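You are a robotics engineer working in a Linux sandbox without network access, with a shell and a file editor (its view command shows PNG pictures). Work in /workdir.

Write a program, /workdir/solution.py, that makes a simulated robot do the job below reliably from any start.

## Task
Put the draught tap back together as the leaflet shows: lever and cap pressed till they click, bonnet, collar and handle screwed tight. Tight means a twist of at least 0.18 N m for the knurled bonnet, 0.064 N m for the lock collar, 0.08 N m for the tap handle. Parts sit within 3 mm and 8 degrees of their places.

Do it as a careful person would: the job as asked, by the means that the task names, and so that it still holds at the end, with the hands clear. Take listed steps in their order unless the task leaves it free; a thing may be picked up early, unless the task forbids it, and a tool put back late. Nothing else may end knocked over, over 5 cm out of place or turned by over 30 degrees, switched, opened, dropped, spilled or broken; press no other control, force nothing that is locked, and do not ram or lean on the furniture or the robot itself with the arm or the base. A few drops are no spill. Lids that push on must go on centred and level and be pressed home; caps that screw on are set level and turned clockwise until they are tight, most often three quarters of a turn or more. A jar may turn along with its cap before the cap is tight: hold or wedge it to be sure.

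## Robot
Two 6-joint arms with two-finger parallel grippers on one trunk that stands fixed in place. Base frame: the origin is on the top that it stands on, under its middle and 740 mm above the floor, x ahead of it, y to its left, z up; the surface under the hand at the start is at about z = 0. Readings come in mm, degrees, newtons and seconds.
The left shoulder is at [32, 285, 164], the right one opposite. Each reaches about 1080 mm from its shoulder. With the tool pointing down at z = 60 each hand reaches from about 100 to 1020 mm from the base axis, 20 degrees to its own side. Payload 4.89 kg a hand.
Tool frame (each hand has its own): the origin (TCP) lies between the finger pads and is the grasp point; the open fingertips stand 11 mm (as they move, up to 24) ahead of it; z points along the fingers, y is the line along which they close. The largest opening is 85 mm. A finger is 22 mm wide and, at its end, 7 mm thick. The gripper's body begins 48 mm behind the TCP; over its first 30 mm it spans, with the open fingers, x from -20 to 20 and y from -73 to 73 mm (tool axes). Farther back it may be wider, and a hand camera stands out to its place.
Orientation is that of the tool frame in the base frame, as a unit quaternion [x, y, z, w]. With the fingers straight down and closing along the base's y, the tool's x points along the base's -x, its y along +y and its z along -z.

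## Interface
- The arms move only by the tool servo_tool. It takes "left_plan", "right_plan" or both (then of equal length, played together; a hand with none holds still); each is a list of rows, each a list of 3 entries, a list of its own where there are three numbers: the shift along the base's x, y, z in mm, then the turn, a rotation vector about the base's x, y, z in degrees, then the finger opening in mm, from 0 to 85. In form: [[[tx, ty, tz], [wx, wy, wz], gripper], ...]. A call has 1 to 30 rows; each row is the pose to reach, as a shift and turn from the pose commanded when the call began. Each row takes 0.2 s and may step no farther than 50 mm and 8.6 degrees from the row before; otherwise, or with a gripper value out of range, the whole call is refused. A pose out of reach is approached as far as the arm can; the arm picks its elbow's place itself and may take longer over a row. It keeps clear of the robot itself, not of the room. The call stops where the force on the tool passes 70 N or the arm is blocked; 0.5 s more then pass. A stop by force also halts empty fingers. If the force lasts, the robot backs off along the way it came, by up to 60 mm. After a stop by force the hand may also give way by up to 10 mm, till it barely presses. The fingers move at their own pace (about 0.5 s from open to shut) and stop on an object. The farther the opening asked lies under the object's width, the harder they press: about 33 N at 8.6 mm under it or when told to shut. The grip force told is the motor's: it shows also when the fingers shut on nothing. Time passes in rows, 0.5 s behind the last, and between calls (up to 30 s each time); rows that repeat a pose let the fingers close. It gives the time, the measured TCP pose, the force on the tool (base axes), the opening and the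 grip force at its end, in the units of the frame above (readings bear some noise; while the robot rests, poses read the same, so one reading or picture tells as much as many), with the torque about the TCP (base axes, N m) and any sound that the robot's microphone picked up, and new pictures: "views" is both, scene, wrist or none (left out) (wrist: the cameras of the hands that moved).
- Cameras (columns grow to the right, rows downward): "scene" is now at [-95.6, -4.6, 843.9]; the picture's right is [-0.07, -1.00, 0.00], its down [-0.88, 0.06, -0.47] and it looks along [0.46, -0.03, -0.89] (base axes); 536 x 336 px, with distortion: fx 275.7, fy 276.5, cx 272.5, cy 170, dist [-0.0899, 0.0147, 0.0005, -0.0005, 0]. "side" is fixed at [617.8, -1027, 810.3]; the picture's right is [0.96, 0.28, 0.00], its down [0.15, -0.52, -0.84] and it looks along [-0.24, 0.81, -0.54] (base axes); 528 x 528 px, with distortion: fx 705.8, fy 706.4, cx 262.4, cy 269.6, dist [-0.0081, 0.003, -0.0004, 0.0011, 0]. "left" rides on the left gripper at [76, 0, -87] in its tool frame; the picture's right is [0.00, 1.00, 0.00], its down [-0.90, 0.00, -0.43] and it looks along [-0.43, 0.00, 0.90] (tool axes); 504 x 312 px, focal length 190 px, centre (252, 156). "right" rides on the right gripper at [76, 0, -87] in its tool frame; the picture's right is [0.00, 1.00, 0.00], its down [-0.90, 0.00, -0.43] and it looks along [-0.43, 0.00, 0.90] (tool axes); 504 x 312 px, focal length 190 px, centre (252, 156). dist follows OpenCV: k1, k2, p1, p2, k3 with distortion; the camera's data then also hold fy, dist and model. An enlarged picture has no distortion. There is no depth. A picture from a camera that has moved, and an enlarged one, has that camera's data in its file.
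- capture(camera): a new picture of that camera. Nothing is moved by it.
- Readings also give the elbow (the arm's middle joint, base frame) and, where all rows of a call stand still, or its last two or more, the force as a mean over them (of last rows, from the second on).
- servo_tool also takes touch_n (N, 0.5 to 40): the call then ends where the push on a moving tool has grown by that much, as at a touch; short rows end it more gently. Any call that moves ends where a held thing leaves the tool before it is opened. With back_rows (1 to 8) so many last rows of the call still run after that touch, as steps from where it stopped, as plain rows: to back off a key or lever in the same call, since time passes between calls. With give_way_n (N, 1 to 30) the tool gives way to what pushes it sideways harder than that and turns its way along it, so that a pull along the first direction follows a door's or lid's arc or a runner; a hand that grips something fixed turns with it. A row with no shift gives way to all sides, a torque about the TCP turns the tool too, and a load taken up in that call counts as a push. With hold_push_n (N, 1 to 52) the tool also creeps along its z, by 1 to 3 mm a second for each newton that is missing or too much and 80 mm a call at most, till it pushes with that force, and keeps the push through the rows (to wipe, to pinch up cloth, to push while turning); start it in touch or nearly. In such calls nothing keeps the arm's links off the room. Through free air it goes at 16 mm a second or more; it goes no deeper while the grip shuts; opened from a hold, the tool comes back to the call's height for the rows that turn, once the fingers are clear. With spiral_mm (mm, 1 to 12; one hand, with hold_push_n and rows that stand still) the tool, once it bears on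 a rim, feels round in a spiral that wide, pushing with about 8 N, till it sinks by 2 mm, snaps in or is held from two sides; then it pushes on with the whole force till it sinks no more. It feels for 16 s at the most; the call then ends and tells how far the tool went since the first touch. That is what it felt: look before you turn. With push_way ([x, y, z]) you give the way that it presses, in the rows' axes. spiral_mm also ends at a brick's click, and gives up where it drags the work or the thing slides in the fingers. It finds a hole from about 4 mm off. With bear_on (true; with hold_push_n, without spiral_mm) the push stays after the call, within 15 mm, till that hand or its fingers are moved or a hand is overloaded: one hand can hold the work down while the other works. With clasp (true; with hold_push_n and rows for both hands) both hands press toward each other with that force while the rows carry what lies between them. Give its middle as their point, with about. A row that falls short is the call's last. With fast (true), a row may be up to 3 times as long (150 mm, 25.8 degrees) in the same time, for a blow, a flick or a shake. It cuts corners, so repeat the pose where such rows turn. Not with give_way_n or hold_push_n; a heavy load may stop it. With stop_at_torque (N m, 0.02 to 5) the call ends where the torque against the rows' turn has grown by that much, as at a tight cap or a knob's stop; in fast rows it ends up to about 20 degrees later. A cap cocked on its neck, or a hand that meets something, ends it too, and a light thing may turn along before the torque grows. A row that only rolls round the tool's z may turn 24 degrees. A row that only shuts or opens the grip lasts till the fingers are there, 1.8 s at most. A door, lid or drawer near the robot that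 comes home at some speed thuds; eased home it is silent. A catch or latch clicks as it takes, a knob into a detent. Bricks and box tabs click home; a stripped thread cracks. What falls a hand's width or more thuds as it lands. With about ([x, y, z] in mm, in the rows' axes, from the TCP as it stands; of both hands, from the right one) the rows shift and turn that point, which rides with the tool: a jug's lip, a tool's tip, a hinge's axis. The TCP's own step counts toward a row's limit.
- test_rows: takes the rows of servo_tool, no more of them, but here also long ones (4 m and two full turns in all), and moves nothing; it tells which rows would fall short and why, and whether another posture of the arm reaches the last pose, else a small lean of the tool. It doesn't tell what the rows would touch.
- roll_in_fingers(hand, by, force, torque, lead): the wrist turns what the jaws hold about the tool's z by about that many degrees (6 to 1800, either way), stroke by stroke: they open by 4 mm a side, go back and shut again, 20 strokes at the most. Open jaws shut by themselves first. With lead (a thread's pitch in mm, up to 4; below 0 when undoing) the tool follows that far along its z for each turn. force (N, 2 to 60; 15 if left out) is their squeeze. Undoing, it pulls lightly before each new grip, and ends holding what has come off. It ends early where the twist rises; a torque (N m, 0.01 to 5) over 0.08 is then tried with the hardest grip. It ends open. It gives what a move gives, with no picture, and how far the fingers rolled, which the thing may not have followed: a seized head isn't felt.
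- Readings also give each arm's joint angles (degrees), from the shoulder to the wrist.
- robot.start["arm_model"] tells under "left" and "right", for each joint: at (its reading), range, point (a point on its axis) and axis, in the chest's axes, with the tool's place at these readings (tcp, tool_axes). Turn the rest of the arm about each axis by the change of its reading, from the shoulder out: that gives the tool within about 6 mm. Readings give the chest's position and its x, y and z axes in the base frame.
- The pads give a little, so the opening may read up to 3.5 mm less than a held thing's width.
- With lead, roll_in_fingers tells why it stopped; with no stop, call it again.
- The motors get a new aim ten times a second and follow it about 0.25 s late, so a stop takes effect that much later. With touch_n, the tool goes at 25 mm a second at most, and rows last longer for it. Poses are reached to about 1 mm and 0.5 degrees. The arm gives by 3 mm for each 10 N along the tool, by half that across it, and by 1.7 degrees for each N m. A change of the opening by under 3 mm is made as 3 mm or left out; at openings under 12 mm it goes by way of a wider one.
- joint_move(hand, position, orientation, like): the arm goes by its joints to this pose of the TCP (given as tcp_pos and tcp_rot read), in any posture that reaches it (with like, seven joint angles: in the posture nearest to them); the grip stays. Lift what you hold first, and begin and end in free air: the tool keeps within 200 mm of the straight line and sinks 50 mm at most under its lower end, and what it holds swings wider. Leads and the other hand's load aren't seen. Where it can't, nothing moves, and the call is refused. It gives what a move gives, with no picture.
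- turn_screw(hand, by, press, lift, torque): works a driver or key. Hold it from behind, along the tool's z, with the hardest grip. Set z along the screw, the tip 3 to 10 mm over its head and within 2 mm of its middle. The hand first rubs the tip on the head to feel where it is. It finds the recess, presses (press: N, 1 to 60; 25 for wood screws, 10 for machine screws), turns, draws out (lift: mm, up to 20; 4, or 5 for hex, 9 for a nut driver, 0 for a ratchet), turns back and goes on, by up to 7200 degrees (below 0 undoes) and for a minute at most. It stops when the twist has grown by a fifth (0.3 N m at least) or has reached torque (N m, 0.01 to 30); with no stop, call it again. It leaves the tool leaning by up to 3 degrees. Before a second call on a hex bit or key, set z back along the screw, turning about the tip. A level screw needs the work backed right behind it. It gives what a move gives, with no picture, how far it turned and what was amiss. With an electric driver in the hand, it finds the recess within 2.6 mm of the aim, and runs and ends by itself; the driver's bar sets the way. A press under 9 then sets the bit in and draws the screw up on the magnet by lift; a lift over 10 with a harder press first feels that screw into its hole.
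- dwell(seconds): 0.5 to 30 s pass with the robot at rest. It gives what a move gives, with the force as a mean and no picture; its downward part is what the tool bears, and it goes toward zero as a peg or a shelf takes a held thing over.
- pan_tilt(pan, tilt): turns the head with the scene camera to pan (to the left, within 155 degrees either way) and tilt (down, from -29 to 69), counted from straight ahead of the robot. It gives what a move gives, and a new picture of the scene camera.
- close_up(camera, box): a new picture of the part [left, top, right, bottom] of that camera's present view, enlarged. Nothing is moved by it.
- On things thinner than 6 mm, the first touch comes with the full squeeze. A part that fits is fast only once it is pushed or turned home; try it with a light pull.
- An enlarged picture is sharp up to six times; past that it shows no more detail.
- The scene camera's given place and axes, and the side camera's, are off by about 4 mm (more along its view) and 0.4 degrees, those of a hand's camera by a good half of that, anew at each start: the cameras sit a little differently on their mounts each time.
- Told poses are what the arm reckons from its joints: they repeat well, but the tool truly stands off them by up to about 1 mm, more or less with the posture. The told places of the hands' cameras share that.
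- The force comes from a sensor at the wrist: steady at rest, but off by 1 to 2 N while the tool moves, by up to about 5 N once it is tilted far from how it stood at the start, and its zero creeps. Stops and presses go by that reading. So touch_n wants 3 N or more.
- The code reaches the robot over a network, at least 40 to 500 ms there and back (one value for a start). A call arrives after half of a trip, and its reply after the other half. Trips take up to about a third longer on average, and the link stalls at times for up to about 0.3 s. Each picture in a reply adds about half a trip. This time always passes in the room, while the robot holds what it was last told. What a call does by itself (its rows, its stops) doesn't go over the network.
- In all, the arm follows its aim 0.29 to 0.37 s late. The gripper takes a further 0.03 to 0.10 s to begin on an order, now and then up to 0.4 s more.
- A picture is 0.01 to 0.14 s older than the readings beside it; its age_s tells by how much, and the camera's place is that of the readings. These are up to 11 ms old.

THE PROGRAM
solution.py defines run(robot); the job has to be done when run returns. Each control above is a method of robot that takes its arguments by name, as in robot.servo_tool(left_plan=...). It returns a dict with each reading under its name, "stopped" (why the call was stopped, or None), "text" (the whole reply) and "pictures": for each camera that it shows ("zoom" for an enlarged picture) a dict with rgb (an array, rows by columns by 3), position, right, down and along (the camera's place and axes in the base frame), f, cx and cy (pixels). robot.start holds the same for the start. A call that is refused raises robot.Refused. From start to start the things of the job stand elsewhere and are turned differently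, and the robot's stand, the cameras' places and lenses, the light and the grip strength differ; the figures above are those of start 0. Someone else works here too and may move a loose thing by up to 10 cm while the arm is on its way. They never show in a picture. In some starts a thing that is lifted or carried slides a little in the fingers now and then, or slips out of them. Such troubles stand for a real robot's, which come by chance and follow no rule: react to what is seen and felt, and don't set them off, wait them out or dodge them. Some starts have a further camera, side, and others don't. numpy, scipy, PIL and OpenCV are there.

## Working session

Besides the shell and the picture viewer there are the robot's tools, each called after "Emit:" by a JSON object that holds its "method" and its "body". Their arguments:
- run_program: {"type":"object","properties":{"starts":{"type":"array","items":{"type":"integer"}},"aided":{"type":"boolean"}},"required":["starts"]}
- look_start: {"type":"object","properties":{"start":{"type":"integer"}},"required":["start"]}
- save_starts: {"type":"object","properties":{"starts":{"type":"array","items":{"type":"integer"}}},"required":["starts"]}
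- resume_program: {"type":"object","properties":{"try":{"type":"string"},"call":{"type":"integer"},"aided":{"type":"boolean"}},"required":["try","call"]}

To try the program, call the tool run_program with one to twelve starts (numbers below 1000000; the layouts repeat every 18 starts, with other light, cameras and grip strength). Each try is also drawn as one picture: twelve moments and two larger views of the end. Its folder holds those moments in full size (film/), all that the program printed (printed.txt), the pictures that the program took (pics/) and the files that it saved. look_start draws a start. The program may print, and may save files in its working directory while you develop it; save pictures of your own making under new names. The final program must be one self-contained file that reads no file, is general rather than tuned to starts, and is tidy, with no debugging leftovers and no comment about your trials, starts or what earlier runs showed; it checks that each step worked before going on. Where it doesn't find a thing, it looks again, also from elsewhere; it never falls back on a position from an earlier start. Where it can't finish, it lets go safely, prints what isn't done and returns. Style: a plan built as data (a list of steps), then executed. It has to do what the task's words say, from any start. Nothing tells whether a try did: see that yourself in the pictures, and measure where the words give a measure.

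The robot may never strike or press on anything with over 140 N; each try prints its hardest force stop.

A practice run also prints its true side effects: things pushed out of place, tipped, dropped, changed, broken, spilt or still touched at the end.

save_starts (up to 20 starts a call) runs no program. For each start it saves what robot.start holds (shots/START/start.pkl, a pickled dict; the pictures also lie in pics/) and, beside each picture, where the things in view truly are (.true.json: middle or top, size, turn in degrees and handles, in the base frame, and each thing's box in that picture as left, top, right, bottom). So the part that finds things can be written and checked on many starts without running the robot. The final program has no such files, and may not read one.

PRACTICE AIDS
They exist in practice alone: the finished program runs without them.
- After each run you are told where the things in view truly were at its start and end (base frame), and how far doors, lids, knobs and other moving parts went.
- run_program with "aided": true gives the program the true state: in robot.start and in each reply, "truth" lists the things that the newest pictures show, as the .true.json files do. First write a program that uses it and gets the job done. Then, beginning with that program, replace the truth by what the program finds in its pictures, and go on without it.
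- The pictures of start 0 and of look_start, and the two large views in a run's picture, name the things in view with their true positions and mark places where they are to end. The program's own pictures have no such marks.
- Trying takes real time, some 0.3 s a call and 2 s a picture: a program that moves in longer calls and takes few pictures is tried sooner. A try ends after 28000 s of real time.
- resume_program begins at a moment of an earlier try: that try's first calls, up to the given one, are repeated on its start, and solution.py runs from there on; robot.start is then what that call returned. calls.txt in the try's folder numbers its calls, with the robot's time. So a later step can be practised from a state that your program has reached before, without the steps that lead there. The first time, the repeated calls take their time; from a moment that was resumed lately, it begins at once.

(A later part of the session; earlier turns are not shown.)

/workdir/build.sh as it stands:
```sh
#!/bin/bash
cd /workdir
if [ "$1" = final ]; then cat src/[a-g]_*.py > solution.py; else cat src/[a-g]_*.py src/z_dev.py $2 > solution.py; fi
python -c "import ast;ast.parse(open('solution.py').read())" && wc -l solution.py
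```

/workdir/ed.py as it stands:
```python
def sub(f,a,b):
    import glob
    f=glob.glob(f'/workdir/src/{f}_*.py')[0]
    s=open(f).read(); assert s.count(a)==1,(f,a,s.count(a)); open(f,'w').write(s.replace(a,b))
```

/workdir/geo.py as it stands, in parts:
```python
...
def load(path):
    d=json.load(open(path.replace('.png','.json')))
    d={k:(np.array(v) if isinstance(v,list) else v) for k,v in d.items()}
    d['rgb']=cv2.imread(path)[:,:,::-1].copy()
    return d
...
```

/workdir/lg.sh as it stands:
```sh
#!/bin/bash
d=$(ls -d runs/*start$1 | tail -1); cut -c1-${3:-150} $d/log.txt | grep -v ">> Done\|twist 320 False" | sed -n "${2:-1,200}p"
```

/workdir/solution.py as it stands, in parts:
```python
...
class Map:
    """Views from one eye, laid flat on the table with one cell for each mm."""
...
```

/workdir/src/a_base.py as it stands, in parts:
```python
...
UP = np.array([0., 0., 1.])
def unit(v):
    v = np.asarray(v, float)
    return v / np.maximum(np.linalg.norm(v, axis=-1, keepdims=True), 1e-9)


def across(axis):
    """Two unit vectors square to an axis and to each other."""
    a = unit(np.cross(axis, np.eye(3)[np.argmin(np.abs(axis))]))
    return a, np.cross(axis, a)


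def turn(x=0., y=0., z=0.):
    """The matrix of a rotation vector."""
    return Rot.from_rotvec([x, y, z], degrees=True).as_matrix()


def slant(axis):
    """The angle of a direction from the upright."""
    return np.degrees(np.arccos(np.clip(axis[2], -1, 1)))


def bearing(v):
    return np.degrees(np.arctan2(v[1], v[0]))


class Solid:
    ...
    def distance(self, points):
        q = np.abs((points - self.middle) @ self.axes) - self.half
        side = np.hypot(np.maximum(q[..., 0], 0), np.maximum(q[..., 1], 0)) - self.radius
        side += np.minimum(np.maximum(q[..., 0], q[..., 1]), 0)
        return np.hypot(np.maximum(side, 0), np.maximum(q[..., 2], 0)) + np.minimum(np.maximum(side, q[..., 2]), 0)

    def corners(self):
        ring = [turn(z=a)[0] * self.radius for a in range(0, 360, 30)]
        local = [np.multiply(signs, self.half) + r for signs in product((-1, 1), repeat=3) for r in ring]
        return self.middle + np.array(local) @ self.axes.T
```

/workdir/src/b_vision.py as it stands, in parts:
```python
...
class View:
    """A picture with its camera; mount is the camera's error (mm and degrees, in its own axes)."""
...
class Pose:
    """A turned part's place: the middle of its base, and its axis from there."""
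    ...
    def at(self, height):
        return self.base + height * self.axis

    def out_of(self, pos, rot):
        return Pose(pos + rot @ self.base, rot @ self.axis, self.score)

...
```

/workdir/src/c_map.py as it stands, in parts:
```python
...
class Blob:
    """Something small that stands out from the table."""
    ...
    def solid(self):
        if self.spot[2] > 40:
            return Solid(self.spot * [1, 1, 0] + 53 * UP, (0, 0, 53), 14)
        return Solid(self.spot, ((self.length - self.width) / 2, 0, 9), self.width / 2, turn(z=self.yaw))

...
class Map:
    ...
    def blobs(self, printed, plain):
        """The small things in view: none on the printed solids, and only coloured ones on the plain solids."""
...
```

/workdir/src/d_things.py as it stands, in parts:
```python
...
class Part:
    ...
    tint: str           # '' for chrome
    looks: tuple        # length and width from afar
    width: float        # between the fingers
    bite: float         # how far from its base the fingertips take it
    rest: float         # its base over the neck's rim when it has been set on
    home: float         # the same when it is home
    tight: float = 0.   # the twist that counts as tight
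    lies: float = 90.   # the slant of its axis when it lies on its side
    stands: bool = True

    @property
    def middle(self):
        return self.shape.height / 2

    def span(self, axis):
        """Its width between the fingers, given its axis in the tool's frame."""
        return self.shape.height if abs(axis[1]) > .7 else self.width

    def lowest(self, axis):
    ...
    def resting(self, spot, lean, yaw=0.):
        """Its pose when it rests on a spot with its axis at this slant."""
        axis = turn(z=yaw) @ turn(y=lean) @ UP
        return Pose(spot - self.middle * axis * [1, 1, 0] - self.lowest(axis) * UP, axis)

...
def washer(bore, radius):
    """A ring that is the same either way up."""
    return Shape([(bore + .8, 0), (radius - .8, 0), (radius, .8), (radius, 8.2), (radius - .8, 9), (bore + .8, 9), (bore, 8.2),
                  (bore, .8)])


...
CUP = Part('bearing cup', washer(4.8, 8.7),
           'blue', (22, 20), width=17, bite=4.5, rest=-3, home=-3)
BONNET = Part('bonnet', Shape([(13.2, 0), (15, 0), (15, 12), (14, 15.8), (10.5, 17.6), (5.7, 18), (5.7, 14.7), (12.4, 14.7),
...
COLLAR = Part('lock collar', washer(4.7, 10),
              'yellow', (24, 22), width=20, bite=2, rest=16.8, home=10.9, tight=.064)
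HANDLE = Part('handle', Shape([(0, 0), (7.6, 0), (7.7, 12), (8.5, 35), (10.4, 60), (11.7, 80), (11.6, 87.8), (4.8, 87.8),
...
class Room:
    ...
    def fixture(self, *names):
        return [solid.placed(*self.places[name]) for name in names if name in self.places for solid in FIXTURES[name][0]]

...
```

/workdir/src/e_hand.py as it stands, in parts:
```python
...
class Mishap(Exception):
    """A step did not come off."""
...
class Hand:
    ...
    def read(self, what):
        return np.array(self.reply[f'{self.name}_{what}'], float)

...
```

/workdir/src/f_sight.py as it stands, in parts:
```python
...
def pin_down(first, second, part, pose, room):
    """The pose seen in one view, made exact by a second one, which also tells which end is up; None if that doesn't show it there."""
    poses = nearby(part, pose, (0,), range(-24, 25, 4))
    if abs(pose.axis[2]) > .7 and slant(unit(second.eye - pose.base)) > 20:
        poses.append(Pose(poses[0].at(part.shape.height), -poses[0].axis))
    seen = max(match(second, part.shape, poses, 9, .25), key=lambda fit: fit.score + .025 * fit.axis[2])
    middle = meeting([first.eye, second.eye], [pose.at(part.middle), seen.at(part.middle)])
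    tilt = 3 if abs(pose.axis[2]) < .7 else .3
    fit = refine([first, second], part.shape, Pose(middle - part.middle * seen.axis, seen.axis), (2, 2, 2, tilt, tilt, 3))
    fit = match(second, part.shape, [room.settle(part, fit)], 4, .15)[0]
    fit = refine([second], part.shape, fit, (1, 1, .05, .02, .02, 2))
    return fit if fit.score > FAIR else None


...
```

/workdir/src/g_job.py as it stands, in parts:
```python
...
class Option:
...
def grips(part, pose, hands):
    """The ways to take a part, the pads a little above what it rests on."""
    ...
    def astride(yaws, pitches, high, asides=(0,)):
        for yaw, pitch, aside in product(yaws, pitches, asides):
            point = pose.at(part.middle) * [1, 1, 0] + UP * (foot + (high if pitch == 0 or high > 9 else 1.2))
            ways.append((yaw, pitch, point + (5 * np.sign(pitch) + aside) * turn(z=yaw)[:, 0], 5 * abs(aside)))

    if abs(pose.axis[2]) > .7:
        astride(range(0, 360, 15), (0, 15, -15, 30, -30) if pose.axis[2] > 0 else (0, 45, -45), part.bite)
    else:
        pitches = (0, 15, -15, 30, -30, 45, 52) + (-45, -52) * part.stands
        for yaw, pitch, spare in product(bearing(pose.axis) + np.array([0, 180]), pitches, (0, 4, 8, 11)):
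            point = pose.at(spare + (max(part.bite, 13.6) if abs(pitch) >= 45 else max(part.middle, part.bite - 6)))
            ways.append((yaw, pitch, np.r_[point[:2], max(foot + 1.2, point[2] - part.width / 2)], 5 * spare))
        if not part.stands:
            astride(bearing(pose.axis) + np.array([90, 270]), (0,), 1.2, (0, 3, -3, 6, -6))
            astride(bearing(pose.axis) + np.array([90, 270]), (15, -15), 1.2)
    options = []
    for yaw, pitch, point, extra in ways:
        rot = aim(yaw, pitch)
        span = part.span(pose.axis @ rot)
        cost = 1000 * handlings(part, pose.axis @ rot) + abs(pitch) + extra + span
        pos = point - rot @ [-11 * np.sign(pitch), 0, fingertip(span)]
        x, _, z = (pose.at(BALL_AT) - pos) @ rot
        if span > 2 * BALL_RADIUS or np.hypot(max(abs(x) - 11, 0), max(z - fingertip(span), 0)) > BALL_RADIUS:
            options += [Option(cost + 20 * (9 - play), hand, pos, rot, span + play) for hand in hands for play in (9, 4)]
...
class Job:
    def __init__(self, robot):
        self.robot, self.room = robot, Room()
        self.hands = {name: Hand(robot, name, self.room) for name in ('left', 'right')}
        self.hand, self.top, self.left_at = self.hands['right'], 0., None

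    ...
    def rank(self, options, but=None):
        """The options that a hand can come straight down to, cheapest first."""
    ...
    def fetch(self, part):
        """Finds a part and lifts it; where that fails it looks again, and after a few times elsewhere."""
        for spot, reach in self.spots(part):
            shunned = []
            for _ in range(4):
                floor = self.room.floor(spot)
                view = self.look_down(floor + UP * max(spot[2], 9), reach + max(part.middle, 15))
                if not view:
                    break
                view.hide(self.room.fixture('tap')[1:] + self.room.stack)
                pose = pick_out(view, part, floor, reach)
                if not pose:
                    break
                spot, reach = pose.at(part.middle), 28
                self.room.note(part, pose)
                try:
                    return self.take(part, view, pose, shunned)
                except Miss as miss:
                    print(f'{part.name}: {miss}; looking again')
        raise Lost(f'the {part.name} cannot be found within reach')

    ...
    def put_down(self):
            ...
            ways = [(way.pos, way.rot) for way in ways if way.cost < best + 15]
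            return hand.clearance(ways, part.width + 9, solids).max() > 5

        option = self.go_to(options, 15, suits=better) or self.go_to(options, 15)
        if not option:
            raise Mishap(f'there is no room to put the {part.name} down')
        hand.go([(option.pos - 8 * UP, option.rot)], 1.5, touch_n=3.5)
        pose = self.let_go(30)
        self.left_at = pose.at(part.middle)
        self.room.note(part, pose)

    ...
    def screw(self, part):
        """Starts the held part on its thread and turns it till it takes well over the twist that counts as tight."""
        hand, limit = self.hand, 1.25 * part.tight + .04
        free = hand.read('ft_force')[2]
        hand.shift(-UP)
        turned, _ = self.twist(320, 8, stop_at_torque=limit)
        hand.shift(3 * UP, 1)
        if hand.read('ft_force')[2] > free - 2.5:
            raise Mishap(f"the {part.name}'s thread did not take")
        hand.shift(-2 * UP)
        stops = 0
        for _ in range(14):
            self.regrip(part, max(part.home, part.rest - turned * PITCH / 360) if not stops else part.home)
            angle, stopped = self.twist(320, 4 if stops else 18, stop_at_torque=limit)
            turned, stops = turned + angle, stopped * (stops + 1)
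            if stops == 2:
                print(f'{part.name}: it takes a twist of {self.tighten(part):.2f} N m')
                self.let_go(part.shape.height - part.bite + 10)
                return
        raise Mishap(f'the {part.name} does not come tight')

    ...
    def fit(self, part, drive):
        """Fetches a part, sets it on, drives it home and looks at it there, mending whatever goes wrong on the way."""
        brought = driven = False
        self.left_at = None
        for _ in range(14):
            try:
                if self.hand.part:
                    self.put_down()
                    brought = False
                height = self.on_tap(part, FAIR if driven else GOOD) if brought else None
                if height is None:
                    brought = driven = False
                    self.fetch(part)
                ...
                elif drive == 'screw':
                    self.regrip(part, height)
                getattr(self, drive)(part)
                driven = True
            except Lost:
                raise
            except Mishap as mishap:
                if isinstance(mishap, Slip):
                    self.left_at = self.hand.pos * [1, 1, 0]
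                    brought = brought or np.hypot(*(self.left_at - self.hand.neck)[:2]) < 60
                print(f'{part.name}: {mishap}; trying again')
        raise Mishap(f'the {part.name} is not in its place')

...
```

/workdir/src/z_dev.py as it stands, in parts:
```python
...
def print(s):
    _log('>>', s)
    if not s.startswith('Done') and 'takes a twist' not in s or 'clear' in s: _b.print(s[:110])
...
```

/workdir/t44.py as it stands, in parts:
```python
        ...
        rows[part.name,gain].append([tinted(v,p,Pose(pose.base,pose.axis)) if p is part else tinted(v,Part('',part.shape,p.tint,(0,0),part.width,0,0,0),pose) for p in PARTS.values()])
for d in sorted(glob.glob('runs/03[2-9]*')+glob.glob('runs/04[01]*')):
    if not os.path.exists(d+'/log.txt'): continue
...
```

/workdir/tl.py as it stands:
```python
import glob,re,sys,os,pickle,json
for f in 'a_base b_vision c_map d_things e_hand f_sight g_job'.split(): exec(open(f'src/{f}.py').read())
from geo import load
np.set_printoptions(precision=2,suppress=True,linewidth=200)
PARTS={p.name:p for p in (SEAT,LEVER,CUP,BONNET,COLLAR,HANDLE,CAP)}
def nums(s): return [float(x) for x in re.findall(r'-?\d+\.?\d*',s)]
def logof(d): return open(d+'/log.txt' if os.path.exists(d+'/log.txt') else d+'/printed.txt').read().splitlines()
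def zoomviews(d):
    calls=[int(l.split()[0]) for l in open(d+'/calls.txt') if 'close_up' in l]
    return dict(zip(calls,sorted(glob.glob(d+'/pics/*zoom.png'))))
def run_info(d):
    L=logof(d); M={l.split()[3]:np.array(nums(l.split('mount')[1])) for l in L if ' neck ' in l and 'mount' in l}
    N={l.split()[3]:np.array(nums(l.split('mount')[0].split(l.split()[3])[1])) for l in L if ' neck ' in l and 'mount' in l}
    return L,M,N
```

```bash
cd /workdir && python - <<'EOF'
from ed import sub
sub('g', """        astride(range(0, 360, 15), (0, 15, -15, 30, -30) if pose.axis[2] > 0 else (0, 45, -45), part.bite)
""", """        astride(range(0, 360, 15), (0,), part.bite, (0, 4, -4, 7, -7))
        astride(range(0, 360, 15), (15, -15, 30, -30) if pose.axis[2] > 0 else (45, -45), part.bite)
""")
EOF
cat > t45.py <<'EOF'
exec(open("tl.py").read())
import time
part=PARTS[sys.argv[1]]; lean=float(sys.argv[2])
rng=np.random.default_rng(0)
class R: start=pickle.load(open(f'shots/11/start.pkl','rb'))
job=Job(R); room=job.room
room.places={'leaflet':(np.array([535.,-154,0]),3.),'tap':(np.array([325.,-30,0]),0.),'board':(np.array([405.,-256,0]),79.)}
room.blobs=[Blob(np.array([405.,-256,64])+turn(z=79)@[float(sys.argv[3]) if len(sys.argv)>3 else 35,0,0],0,80,30,False,{})]
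fx=room.fixture('tap','board'); im=np.full((620,400,3),255,np.uint8); n=bad=0; t=time.time()
px=lambda p:(int((p[0]-240)*1.6),int((80-p[1])*1.4))
for s in fx+[room.blobs[0].solid()]: cv2.polylines(im,[cv2.convexHull(np.array([px(c) for c in s.corners()]))],True,(0,0,0))
while n<100:
    spot=np.array([rng.uniform(250,480),rng.uniform(-360,70),0]); pose=part.resting(spot,lean,rng.uniform(0,360))
    ring=[pose.at(h)+r*(turn(z=a)[0,:2]@np.array(across(pose.axis))) for r,h in part.shape.p for a in range(0,360,30)]
    d=min(s.distance(np.array(ring)*[1,1,0]+4*UP).min() for s in fx)
    if not 0<d<6: continue
    n+=1; r=job.rank(grips(part,pose,job.hands.values())); ok=len(r)>0; bad+=not ok
    c=(0,160,0) if ok else (0,0,255); cv2.line(im,px(pose.at(0)),px(pose.at(part.shape.height)),c); cv2.circle(im,px(pose.at(part.middle)),5,c)
print(sys.argv[1:],bad,n,time.time()-t); cv2.imwrite('v/g_%s_%d.png'%(sys.argv[1].split()[-1],lean),im)
EOF
nproc; (python t45.py "bearing cup" 0 & python t45.py "bearing cup" 90 & python t45.py "ball lever" 97 & python t45.py "bonnet" 0 & python t45.py "cap" 0 & wait)
python - <<'EOF'
import cv2,numpy as np
cv2.imwrite('/workdir/v/a.png',np.hstack([cv2.imread('/workdir/v/g_%s.png'%n) for n in ('cup_0','cup_90','lever_97','bonnet_0')]))
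EOF
```

```text
2
['bearing cup', '90'] 48 100 43.891862869262695
['ball lever', '97'] 16 100 56.689120292663574
['bonnet', '0'] 0 100 69.0114004611969
['cap', '0'] 5 100 69.66436743736267
['bearing cup', '0'] 7 100 70.46422863006592
```

View /workdir/v/a.png

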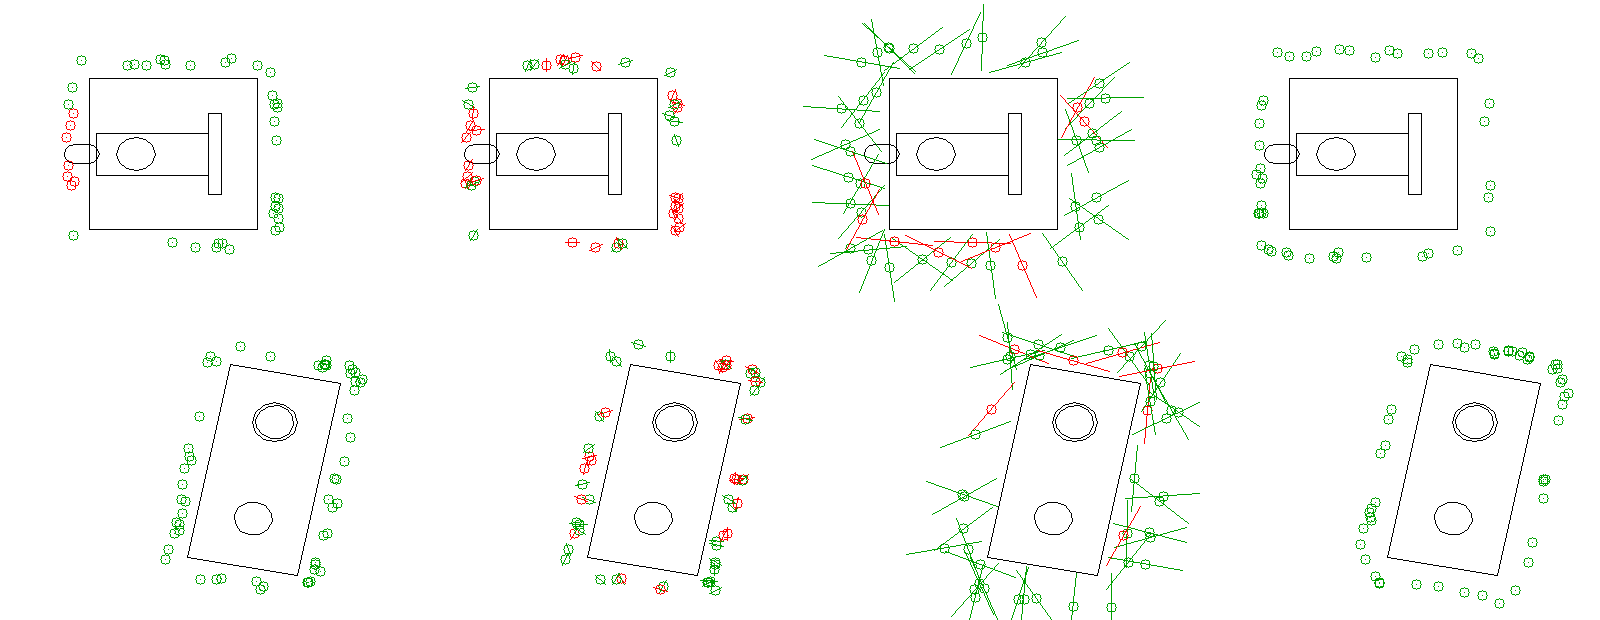

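```bash
cd /workdir && python - <<'EOF'
from ed import sub
sub('g', """        pitches = (0, 15, -15, 30, -30, 45, 52) + (-45, -52) * part.stands
        for yaw, pitch, spare in product(bearing(pose.axis) + np.array([0, 180]), pitches, (0, 4, 8, 11)):
            point = pose.at(spare + (max(part.bite, 13.6) if abs(pitch) >= 45 else max(part.middle, part.bite - 6)))
            ways.append((yaw, pitch, np.r_[point[:2], max(foot + 1.2, point[2] - part.width / 2)], 5 * spare))
        if not part.stands:
            astride(bearing(pose.axis) + np.array([90, 270]), (0,), 1.2, (0, 3, -3, 6, -6))
            astride(bearing(pose.axis) + np.array([90, 270]), (15, -15), 1.2)
""", """        along, pitches = bearing(pose.axis) + np.array([0, 180]), (0, 15, -15, 30, -30, 45, 52) + (-45, -52) * part.stands
        for yaw, pitch, spare in product(along, pitches, (0, 4, 8, 11) if part.middle > 20 else (0,)):
            point = pose.at(spare + (max(part.bite, 11.5) if abs(pitch) >= 45 else max(part.middle, part.bite - 6)))
            ways.append((yaw, pitch, np.r_[point[:2], max(foot + 1.2, point[2] - part.width / 2)], 5 * spare))
        if not part.stands:
            astride(along + 90, (0,), 1.2, (0, 3, -3, 6, -6))
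            astride(along + 90, (15, -15), 1.2)
        elif part.middle < 20:
            astride(along + 90, (0, 15, -15, 30, -30), 11)
""")
sub('b', """    def out_of(self, pos, rot):""", """    def flipped(self, height):
        return Pose(self.at(height), -self.axis, self.score)

    def out_of(self, pos, rot):""")
sub('f', """    if abs(pose.axis[2]) > .7 and slant(unit(second.eye - pose.base)) > 20:
        poses.append(Pose(poses[0].at(part.shape.height), -poses[0].axis))""", """    if part.sided and abs(pose.axis[2]) > .7 and slant(unit(second.eye - pose.base)) > 20:
        poses.append(poses[0].flipped(part.shape.height))""")
sub('d', "    stands: bool = True\n", "    stands: bool = True\n    sided: bool = True  # whether it shows which way up it is\n")
sub('d', "rest=-3, home=-3)", "rest=-3, home=-3, sided=False)")
sub('d', "home=10.9, tight=.064)", "home=10.9, tight=.064, sided=False)")
sub('d', '"""A ring that is the same either way up."""', '"""A ring that looks the same either way up."""')
sub('g', "self.hand, self.top, self.left_at = self.hands['right'], 0., None", "self.hand, self.top, self.left_at, self.left_way = self.hands['right'], 0., None, 0 * UP")
sub('g', """                spot, reach = pose.at(part.middle), 28
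""", """                if not part.sided and pose.axis @ self.left_way < -.5:
                    pose = pose.flipped(part.shape.height)
                spot, reach = pose.at(part.middle), 28
""")
sub('g', "        self.left_at = pose.at(part.middle)\n", "        self.left_at, self.left_way = pose.at(part.middle), pose.axis\n")
sub('g', """            raise Mishap(f"the {part.name}'s thread did not take")""", """            if not part.sided:
                hand.held = hand.held.flipped(part.shape.height)
            raise Mishap(f"the {part.name}'s thread did not take" + ', so it may be upside down' * (not part.sided))""")
sub('g', "        self.left_at = None\n        for _ in range(14):", "        self.left_at, self.left_way = None, 0 * UP\n        for _ in range(16):")
sub('g', "                    self.left_at = self.hand.pos * [1, 1, 0]\n", "                    self.left_at, self.left_way = self.hand.pos * [1, 1, 0], 0 * UP\n")
EOF
python t45.py "bearing cup" 90 & python t45.py "cap" 90; wait; ./build.sh dev x_drop.py
```

```text
['bearing cup', '90'] 70 100 10.602946281433105
['cap', '90'] 7 100 12.020102500915527
1476 solution.py
```

Emit:
{"method": "run_program", "body": {"starts": [54,56,59,61,87,64], "aided": true}}

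```text
start 54: the program ran to its end; ended at 1031 s after 615 calls; force stops 0; side effects: none; picture: runs/044_start54/film.png
truly, at the start (base frame, mm): ball seat middle [161.0, 24.0, 5.0], turned -77.0 degrees; bearing cup middle [277.0, -256.0, 5.0], turned -168.0 degrees; ball lever middle [352.0, -132.0, 6.0], turned -60.0 degrees; knurled bonnet middle [400.0, 40.0, 9.0], turned -94.0 degrees; lock collar middle [475.0, 87.0, 5.0], turned -102.0 degrees; tap handle middle [525.0, -262.0, 58.0], turned -52.0 degrees; handle cap middle [157.0, -164.0, 10.0], turned -43.0 degrees; tap leaflet middle [618.0, 80.0, 133.0], turned -95.0 degrees; drying board middle [503.0, -235.0, 14.0], turned -52.0 degrees
truly, at the end (base frame, mm): ball seat middle [325.0, -30.0, 104.0], turned -96.0 degrees; bearing cup middle [325.0, -30.0, 119.0], turned 177.0 degrees; ball lever middle [325.0, -30.0, 122.0], turned 114.0 degrees; knurled bonnet middle [325.0, -30.0, 118.0], turned 39.0 degrees; lock collar middle [325.0, -30.0, 134.0], turned 21.0 degrees; tap handle middle [325.0, -30.0, 186.0], turned 56.0 degrees; handle cap middle [325.0, -30.0, 236.0], turned -166.0 degrees; drying board middle [503.0, -235.0, 14.0], turned -52.0 degrees
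dropped ball seat 0
ball seat: the ball seat is no longer as it was seen; looking again
dropped bearing cup 180
dropped bonnet 0
dropped lock collar 180
lock collar: the lock collar's thread did not take, so it may be upside down; trying again
lock collar: it slipped out of the fingers; trying again
dropped handle 88
dropped cap 180
Done: move the hands clear.

start 56: the program ran to its end; ended at 1398 s after 739 calls; force stops 0; side effects: none; picture: runs/044_start56/film.png
truly, at the start (base frame, mm): ball seat middle [141.0, -116.0, 5.0], turned -34.0 degrees; bearing cup middle [262.0, -139.0, 5.0], turned -28.0 degrees; ball lever middle [204.0, -158.0, 6.0], turned -53.0 degrees; knurled bonnet middle [208.0, 43.0, 9.0], turned 18.0 degrees; lock collar middle [468.0, 68.0, 5.0], turned 57.0 degrees; tap handle middle [397.0, -290.0, 58.0], turned -102.0 degrees; handle cap middle [476.0, -39.0, 10.0], turned 35.0 degrees; tap leaflet middle [623.0, -149.0, 133.0], turned -87.0 degrees; drying board middle [404.0, -256.0, 14.0], turned -102.0 degrees
truly, at the end (base frame, mm): ball seat middle [325.0, -30.0, 103.0], turned 18.0 degrees; bearing cup middle [325.0, -30.0, 119.0], turned 58.0 degrees; ball lever middle [325.0, -30.0, 122.0], turned -168.0 degrees; knurled bonnet middle [325.0, -30.0, 118.0], turned 40.0 degrees; lock collar middle [325.0, -30.0, 134.0], turned -80.0 degrees; tap handle middle [325.0, -30.0, 186.0], turned 153.0 degrees; handle cap middle [325.0, -30.0, 236.0], turned -134.0 degrees; drying board middle [404.0, -256.0, 14.0], turned -102.0 degrees; tap leaflet middle [623.0, -149.0, 133.0], turned -87.0 degrees
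dropped ball seat 0
ball seat: the fingers met something on their way down to the ball seat; looking again
ball seat: the fingers met something on their way down to the ball seat; looking again
dropped bearing cup 0
dropped bonnet 180
dropped lock collar 180
lock collar: the lock collar is no longer as it was seen; looking again
lock collar: the lock collar's thread did not take, so it may be upside down; trying again
dropped handle 88
dropped cap 180
Done: move the hands clear.

start 59: the program ran to its end; ended at 1005 s after 580 calls; force stops 0; side effects: none; picture: runs/044_start59/film.png
truly, at the start (base frame, mm): ball seat middle [342.0, -112.0, 5.0], turned 93.0 degrees; bearing cup middle [297.0, -204.0, 5.0], turned -170.0 degrees; ball lever middle [245.0, -306.0, 6.0], turned -94.0 degrees; knurled bonnet middle [422.0, 303.0, 9.0], turned 134.0 degrees; lock collar middle [339.0, 351.0, 5.0], turned 175.0 degrees; tap handle middle [438.0, -173.0, 58.0], turned -86.0 degrees; handle cap middle [181.0, -59.0, 10.0], turned -97.0 degrees; tap leaflet middle [593.0, -17.0, 133.0], turned -89.0 degrees; drying board middle [436.0, -138.0, 14.0], turned -86.0 degrees
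truly, at the end (base frame, mm): ball seat middle [325.0, 20.0, 104.0], turned -20.0 degrees; bearing cup middle [325.0, 20.0, 119.0], turned 125.0 degrees; ball lever middle [325.0, 20.0, 122.0], turned 156.0 degrees; knurled bonnet middle [325.0, 20.0, 118.0], turned -133.0 degrees; lock collar middle [325.0, 20.0, 134.0], turned -141.0 degrees; tap handle middle [325.0, 20.0, 186.0], turned 104.0 degrees; handle cap middle [325.0, 20.0, 236.0], turned -175.0 degrees
dropped ball seat 0
dropped bearing cup 180
dropped bonnet 180
dropped lock collar 180
lock collar: the lock collar's thread did not take, so it may be upside down; trying again
dropped handle 88
handle: the handle is no longer as it was seen; looking again
dropped cap 0
Done: move the hands clear.

start 61: the program ran to its end; ended at 194 s after 125 calls; force stops 0; side effects: tap seat is still touched; picture: runs/044_start61/film.png
truly, at the start (base frame, mm): ball seat middle [390.0, 223.0, 5.0], turned 80.0 degrees; bearing cup middle [435.0, -30.0, 5.0], turned 120.0 degrees; ball lever middle [175.0, -119.0, 6.0], turned -102.0 degrees; knurled bonnet middle [188.0, 50.0, 9.0], turned 158.0 degrees; lock collar middle [482.0, -15.0, 5.0], turned 84.0 degrees; tap handle middle [416.0, -209.0, 58.0], turned -87.0 degrees; handle cap middle [304.0, -186.0, 10.0], turned 33.0 degrees; tap leaflet middle [637.0, 20.0, 133.0], turned -98.0 degrees; drying board middle [415.0, -174.0, 14.0], turned -87.0 degrees
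truly, at the end (base frame, mm): ball seat middle [450.0, 399.0, 378.0], turned -141.0 degrees; bearing cup middle [435.0, -30.0, 5.0], turned 120.0 degrees; ball lever middle [175.0, -119.0, 6.0], turned -102.0 degrees; knurled bonnet middle [188.0, 50.0, 9.0], turned 158.0 degrees; lock collar middle [482.0, -15.0, 5.0], turned 84.0 degrees; tap handle middle [416.0, -209.0, 58.0], turned -87.0 degrees; handle cap middle [304.0, -186.0, 10.0], turned 33.0 degrees
dropped ball seat 180
ball seat: the ball seat is no longer as it was seen; looking again
ball seat: there is no room to put the ball seat down; trying again
ball seat: there is no room to put the ball seat down; trying again
ball seat: there is no room to put the ball seat down; trying again
ball seat: there is no room to put the ball seat down; trying again
ball seat: there is no room to put the ball seat down; trying again
ball seat: there is no room to put the ball seat down; trying again
ball seat: there is no room to put the ball seat down; trying again
ball seat: there is no room to put the ball seat down; trying again
ball seat: there is no room to put the ball seat down; trying again
ball seat: there is no room to put the ball seat down; trying again
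ball seat: there is no room to put the ball seat down; trying again
ball seat: there is no room to put the ball seat down; trying again
ball seat: there is no room to put the ball seat down; trying again
ball seat: there is no room to put the ball seat down; trying again
Stopped: the ball seat is not in its place. Not done: drop in the ball seat; press in the ball lever; put on t

start 87: the program ran to its end; ended at 1528 s after 883 calls; force stops 0; side effects: none; picture: runs/044_start87/film.png
truly, at the start (base frame, mm): ball seat middle [370.0, 54.0, 5.0], turned -28.0 degrees; bearing cup middle [243.0, 68.0, 5.0], turned -21.0 degrees; ball lever middle [222.0, 132.0, 6.0], turned -152.0 degrees; knurled bonnet middle [47.0, 97.0, 9.0], turned -170.0 degrees; lock collar middle [372.0, 168.0, 5.0], turned 64.0 degrees; tap handle middle [291.0, -250.0, 58.0], turned -82.0 degrees; handle cap middle [140.0, -44.0, 10.0], turned -99.0 degrees; tap leaflet middle [537.0, 62.0, 133.0], turned -93.0 degrees
truly, at the end (base frame, mm): ball seat middle [225.0, -30.0, 104.0], turned 2.0 degrees; bearing cup middle [225.0, -30.0, 119.0], turned 112.0 degrees; ball lever middle [225.0, -30.0, 122.0], turned 100.0 degrees; knurled bonnet middle [225.0, -30.0, 118.0], turned -105.0 degrees; lock collar middle [225.0, -30.0, 134.0], turned 117.0 degrees; tap handle middle [225.0, -30.0, 186.0], turned 42.0 degrees; handle cap middle [225.0, -30.0, 236.0], turned -111.0 degrees
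dropped ball seat 180
ball seat: the ball seat is no longer as it was seen; looking again
ball lever: it slipped out of the fingers; trying again
dropped bearing cup 0
bearing cup: it slipped out of the fingers; trying again
dropped bonnet 0
dropped lock collar 180
lock collar: the lock collar's thread did not take, so it may be upside down; trying again
lock collar: the fingers closed to 0 mm, not on the lock collar; looking again
lock collar: it slipped out of the fingers; trying again
lock collar: the lock collar's thread did not take, so it may be upside down; trying again
lock collar: it slipped out of the fingers; trying again
lock collar: the lock collar's thread did not take, so it may be upside down; trying again
lock collar: the fingers closed to 0 mm, not on the lock collar; looking again
lock collar: it slipped out of the fingers; trying again
lock collar: it slipped out of the fingers; trying again
dropped handle 88
dropped cap 0
Done: move the hands clear.

start 64: the program ran to its end; ended at 807 s after 464 calls; force stops 16, the hardest at 90 N; side effects: none; picture: runs/044_start64/film.png
truly, at the start (base frame, mm): ball seat middle [185.0, 97.0, 5.0], turned 29.0 degrees; bearing cup middle [236.0, 2.0, 5.0], turned 174.0 degrees; ball lever middle [357.0, 8.0, 6.0], turned -51.0 degrees; knurled bonnet middle [76.0, 230.0, 9.0], turned 130.0 degrees; lock collar middle [216.0, 315.0, 5.0], turned 55.0 degrees; tap handle middle [357.0, -122.0, 58.0], turned -85.0 degrees; handle cap middle [255.0, -214.0, 10.0], turned -61.0 degrees; tap leaflet middle [541.0, 234.0, 133.0], turned -106.0 degrees; drying board middle [354.0, -87.0, 14.0], turned -85.0 degrees
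truly, at the end (base frame, mm): ball seat middle [275.0, 120.0, 104.0], turned -84.0 degrees; bearing cup middle [275.0, 120.0, 120.0], turned 166.0 degrees; ball lever middle [275.0, 120.0, 123.0], turned -107.0 degrees; knurled bonnet middle [337.0, 394.0, 9.0], turned 105.0 degrees; lock collar middle [216.0, 315.0, 5.0], turned 55.0 degrees; tap handle middle [357.0, -122.0, 58.0], turned -85.0 degrees; handle cap middle [255.0, -214.0, 10.0], turned -61.0 degrees; tap leaflet middle [541.0, 234.0, 133.0], turned -106.0 degrees
dropped ball seat 180
ball seat: the ball seat is no longer as it was seen; looking again
dropped bearing cup 180
dropped bonnet 0
bonnet: the right arm was held up on its way; trying again
bonnet: the right arm was held up on its way; trying again
bonnet: the right arm was held up on its way; trying again
bonnet: the right arm was held up on its way; trying again
bonnet: the right arm was held up on its way; trying again
bonnet: the right arm was held up on its way; trying again
bonnet: the right arm was held up on its way; trying again
bonnet: the right arm was held up on its way; trying again
bonnet: the right arm was held up on its way; trying again
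bonnet: the right arm was held up on its way; trying again
bonnet: the right arm was held up on its way; trying again
bonnet: the right arm was held up on its way; trying again
bonnet: the right arm was held up on its way; trying again
bonnet: the right arm was held up on its way; trying again
bonnet: the right arm was held up on its way; trying again
bonnet: the right arm was held up on its way; trying again
Stopped: the bonnet is not in its place. Not done: screw on the bonnet; screw on the lock collar; screw on the
```

```bash
cd /workdir && ./lg.sh 61 1,400 260 | grep -v "twist\|tighten" | sed -n 1,26p; echo; ./lg.sh 64 1,400 400 | grep -v "twist\|tighten" | sed -n '/dropped bonnet/,+22p'; grep " survey" runs/044_start64/log.txt
```

```text
[9 t7] survey {'leaflet': (array([550.5,  34.5]), np.float64(-9.0)), 'tap': (array([326.5,  22.5]), np.float64(0.0)), 'board': (array([ 418.5, -173.5]), np.float64(93.0))} 7
[31 t45] neck left [325.47  19.15 119.2 ] mount [ 1.21 -2.92 -1.79 -0.35 -0.11  0.08]
[55 t80] neck right [324.47  19.93 117.9 ] mount [-2.03 -0.14  1.56  0.14  0.17  0.03]
[62 t95] pick_out ball seat [388.96 222.    -1.4 ] 28 mid [390.42 222.56   8.21] slant 1.1 yaw -61 score 0.65
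[65 t98] pin_down mid [390.05 223.56   3.71] slant 0.0 yaw -52 score 0.43
[69 t104] took left yaw 120 lean -0 [-0.34  0.   28.19] F [ 0.6 -0.1 -0.3] Tz -0.01 w 17.2 gf 27.3
[75 t114] dropped ball seat 55 [340. 320. 118.] (array([342., 232.,   5.]), 180, -37.0)
[78 t119] pick_out ball seat [339.97 320.06  -1.4 ] 28 None
[81 t122] scan [339.97 320.06   9.  ] 7
[84 t125] pick_out ball seat [341.87 232.73  -1.4 ] 28 mid [343.37 231.26   7.18] slant 4.4 yaw -44 score 0.57
[87 t128] pin_down None
[87 t128] >> ball seat: the ball seat is no longer as it was seen; looking again
[90 t131] pick_out ball seat [343.37 231.26  -1.4 ] 28 None
[93 t134] scan [341.87 232.73   9.  ] 7
[96 t137] pick_out ball seat [284.35 247.81  -1.4 ] 28 mid [284.69 247.15   7.14] slant 5.2 yaw -43 score 0.58
[99 t140] pin_down mid [284.1  247.77   3.71] slant 180.0 yaw -80 score 0.39
[102 t143] pin_down mid [284.18 246.96   3.63] slant 180.0 yaw -56 score 0.40
[106 t151] took left yaw 135 lean 135 [ 1.77  0.   21.95] F [-0.6 -0.4 -0.2] Tz -0.09 w 17.2 gf 26.9
[106 t151] took left yaw 135 lean 135 [ 1.77  0.   21.95] F [-0.6 -0.4 -0.2] Tz -0.09 w 17.2 gf 26.9
[112 t164] put down [350.2 218.7  54.7]
[115 t168] pick_out ball seat [339.57 200.31  -1.4 ] 28 mid [340.39 199.41  11.07] slant 88.5 yaw 60 score 0.62
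[118 t173] pin_down mid [339.33 199.61   7.3 ] slant 99.1 yaw 60 score 0.38
[122 t180] took left yaw 60 lean -54 [ 3.15  0.   26.58] F [ 0.2 -0.4 -2.2] Tz -0.08 w 17.2 gf 26.9
[122 t180] >> ball seat: there is no room to put the ball seat down; trying again
[122 t180] >> ball seat: there is no room to put the ball seat down; trying again
[122 t180] >> ball seat: there is no room to put the ball seat down; trying again

[250 t378] dropped bonnet -55 [340. 320. 114.] (array([337., 394.,   9.]), 0, 105.0)
[253 t384] pick_out bonnet [339.88 320.06  -0.4 ] 28 None
[260 t399] pick_out bonnet [ 662.48 -437.26   -0.4 ] 28 None
[263 t402] scan [ 662.48 -437.26    9.  ] 9
[265 t405]    ! servo_tool stopped in row 5 (right hand): the force on the tool passed its limit at 70 N (the readings are from after the stop); the commanded pose is now the measured one
[265 t405] >> bonnet: the right arm was held up on its way; trying again
[272 t418] pick_out bonnet [339.88 320.06  -0.4 ] 28 None
[278 t432]    ! servo_tool stopped in row 6 (right hand): the force on the tool passed its limit at 88 N (the readings are from after the stop); the commanded pose is now the measured one
[278 t432] >> bonnet: the right arm was held up on its way; trying again
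[285 t445] pick_out bonnet [339.88 320.06  -0.4 ] 28 None
[291 t458]    ! servo_tool stopped in row 6 (right hand): the force on the tool passed its limit at 88 N (the readings are from after the stop); the commanded pose is now the measured one
[291 t458] >> bonnet: the right arm was held up on its way; trying again
[298 t471] pick_out bonnet [339.88 320.06  -0.4 ] 28 None
[304 t484]    ! servo_tool stopped in row 6 (right hand): the force on the tool passed its limit at 85 N (the readings are from after the stop); the commanded pose is now the measured one
[304 t484] >> bonnet: the right arm was held up on its way; trying again
[311 t497] pick_out bonnet [339.88 320.06  -0.4 ] 28 None
[317 t510]    ! servo_tool stopped in row 6 (right hand): the force on the tool passed its limit at 86 N (the readings are from after the stop); the commanded pose is now the measured one
[317 t510] >> bonnet: the right arm was held up on its way; trying again
[324 t524] pick_out bonnet [339.88 320.06  -0.4 ] 28 None
[330 t537]    ! servo_tool stopped in row 6 (right hand): the force on the tool passed its limit at 83 N (the readings are from after the stop); the commanded pose is now the measured one
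[330 t537] >> bonnet: the right arm was held up on its way; trying again
[337 t550] pick_out bonnet [339.88 320.06  -0.4 ] 28 None
[343 t563]    ! servo_tool stopped in row 6 (right hand): the force on the tool passed its limit at 85 N (the readings are from after the stop); the commanded pose is now the measured one
[9 t7] survey {'leaflet': (array([454.5, 254.5]), np.float64(-16.0)), 'board': (array([356.5, -87.5]), np.float64(96.0))} 7
[14 t10] survey {'leaflet': (array([454.5, 254.5]), np.float64(-16.0)), 'board': (array([356.5, -87.5]), np.float64(96.0)), 'tap': (array([274.5, 118.5]), np.float64(0.0))} 8
```

View /workdir/runs/044_start64/film.png

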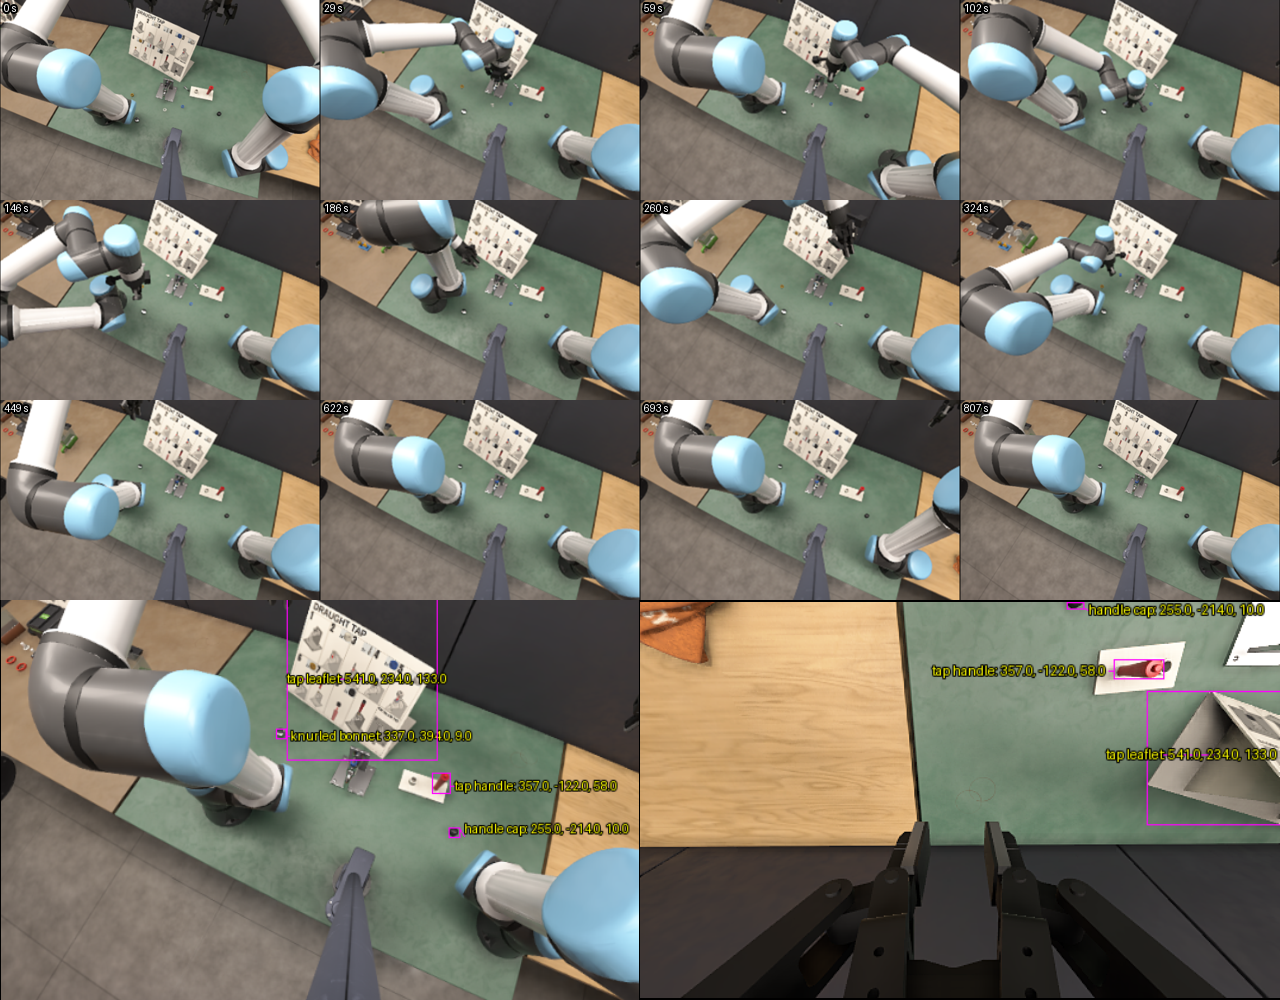

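```bash
cd /workdir && cat > t46.py <<'EOF'
exec(open("tl.py").read())
Map.CORNER,Map.SIZE=np.array([-250.,-900.]),(1300,1800)
ims=[];seen=set()
for d in sorted(glob.glob('runs/03[2-9]*')+glob.glob('runs/04[014]*'))[::-1]:
    s=int(d.split('start')[1])
    f=sorted(glob.glob(d+'/pics/*scene.png'))
    if s%18 in seen or len(f)<2: continue
    seen.add(s%18)
    m=Map([View(load(f[1]))]); green=(m.foreign<.3)&m.seen
    green=cv2.morphologyEx(green.astype(np.uint8),cv2.MORPH_OPEN,np.ones((9,9),np.uint8))
    xs,ys=np.nonzero(green); print(s,s%18,'x',np.percentile(xs,[0.05,99.95])-250,'y',np.percentile(ys,[0.05,99.95])-900)
    im=cv2.resize(m.rgb[::-1,::-1,::-1],None,fx=.2,fy=.2,interpolation=cv2.INTER_AREA); cv2.putText(im,str(s%18),(5,20),0,.7,(0,0,255),2); ims.append(im)
while len(ims)%4: ims.append(ims[0]*0)
cv2.imwrite('v/a.png',np.vstack([np.hstack(ims[i:i+4]) for i in range(0,len(ims),4)]))
EOF
python t46.py
```

```text
87 15 x [-178.  693.] y [-642.  590.]
64 10 x [-124.  736.] y [-487.  724.]
61 7 x [-77. 794.] y [-897.  896.]
59 5 x [-75. 799.] y [-586.  640.]
56 2 x [-80. 788.] y [-644.  843.]
54 0 x [-72. 794.] y [-640.  873.]
85 13 x [-128.  729.] y [-628.  580.]
53 17 x [-81. 788.] y [-684.  539.]
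50 14 x [-73. 792.] y [-639.  582.]
48 12 x [-71. 796.] y [-585.  635.]
47 11 x [-127.  740.] y [-533.  889.]
44 8 x [-80. 798.] y [-897.  894.]
37 1 x [-119.  755.] y [-557.  669.]
52 16 x [-170.  694.] y [-533.  683.]
42 6 x [-78. 788.] y [-535.  687.]
45 9 x [-80. 775.] y [-625.  868.]
40 4 x [-78. 775.] y [-584.  893.]
39 3 x [-188.  686.] y [-553.  680.]
```

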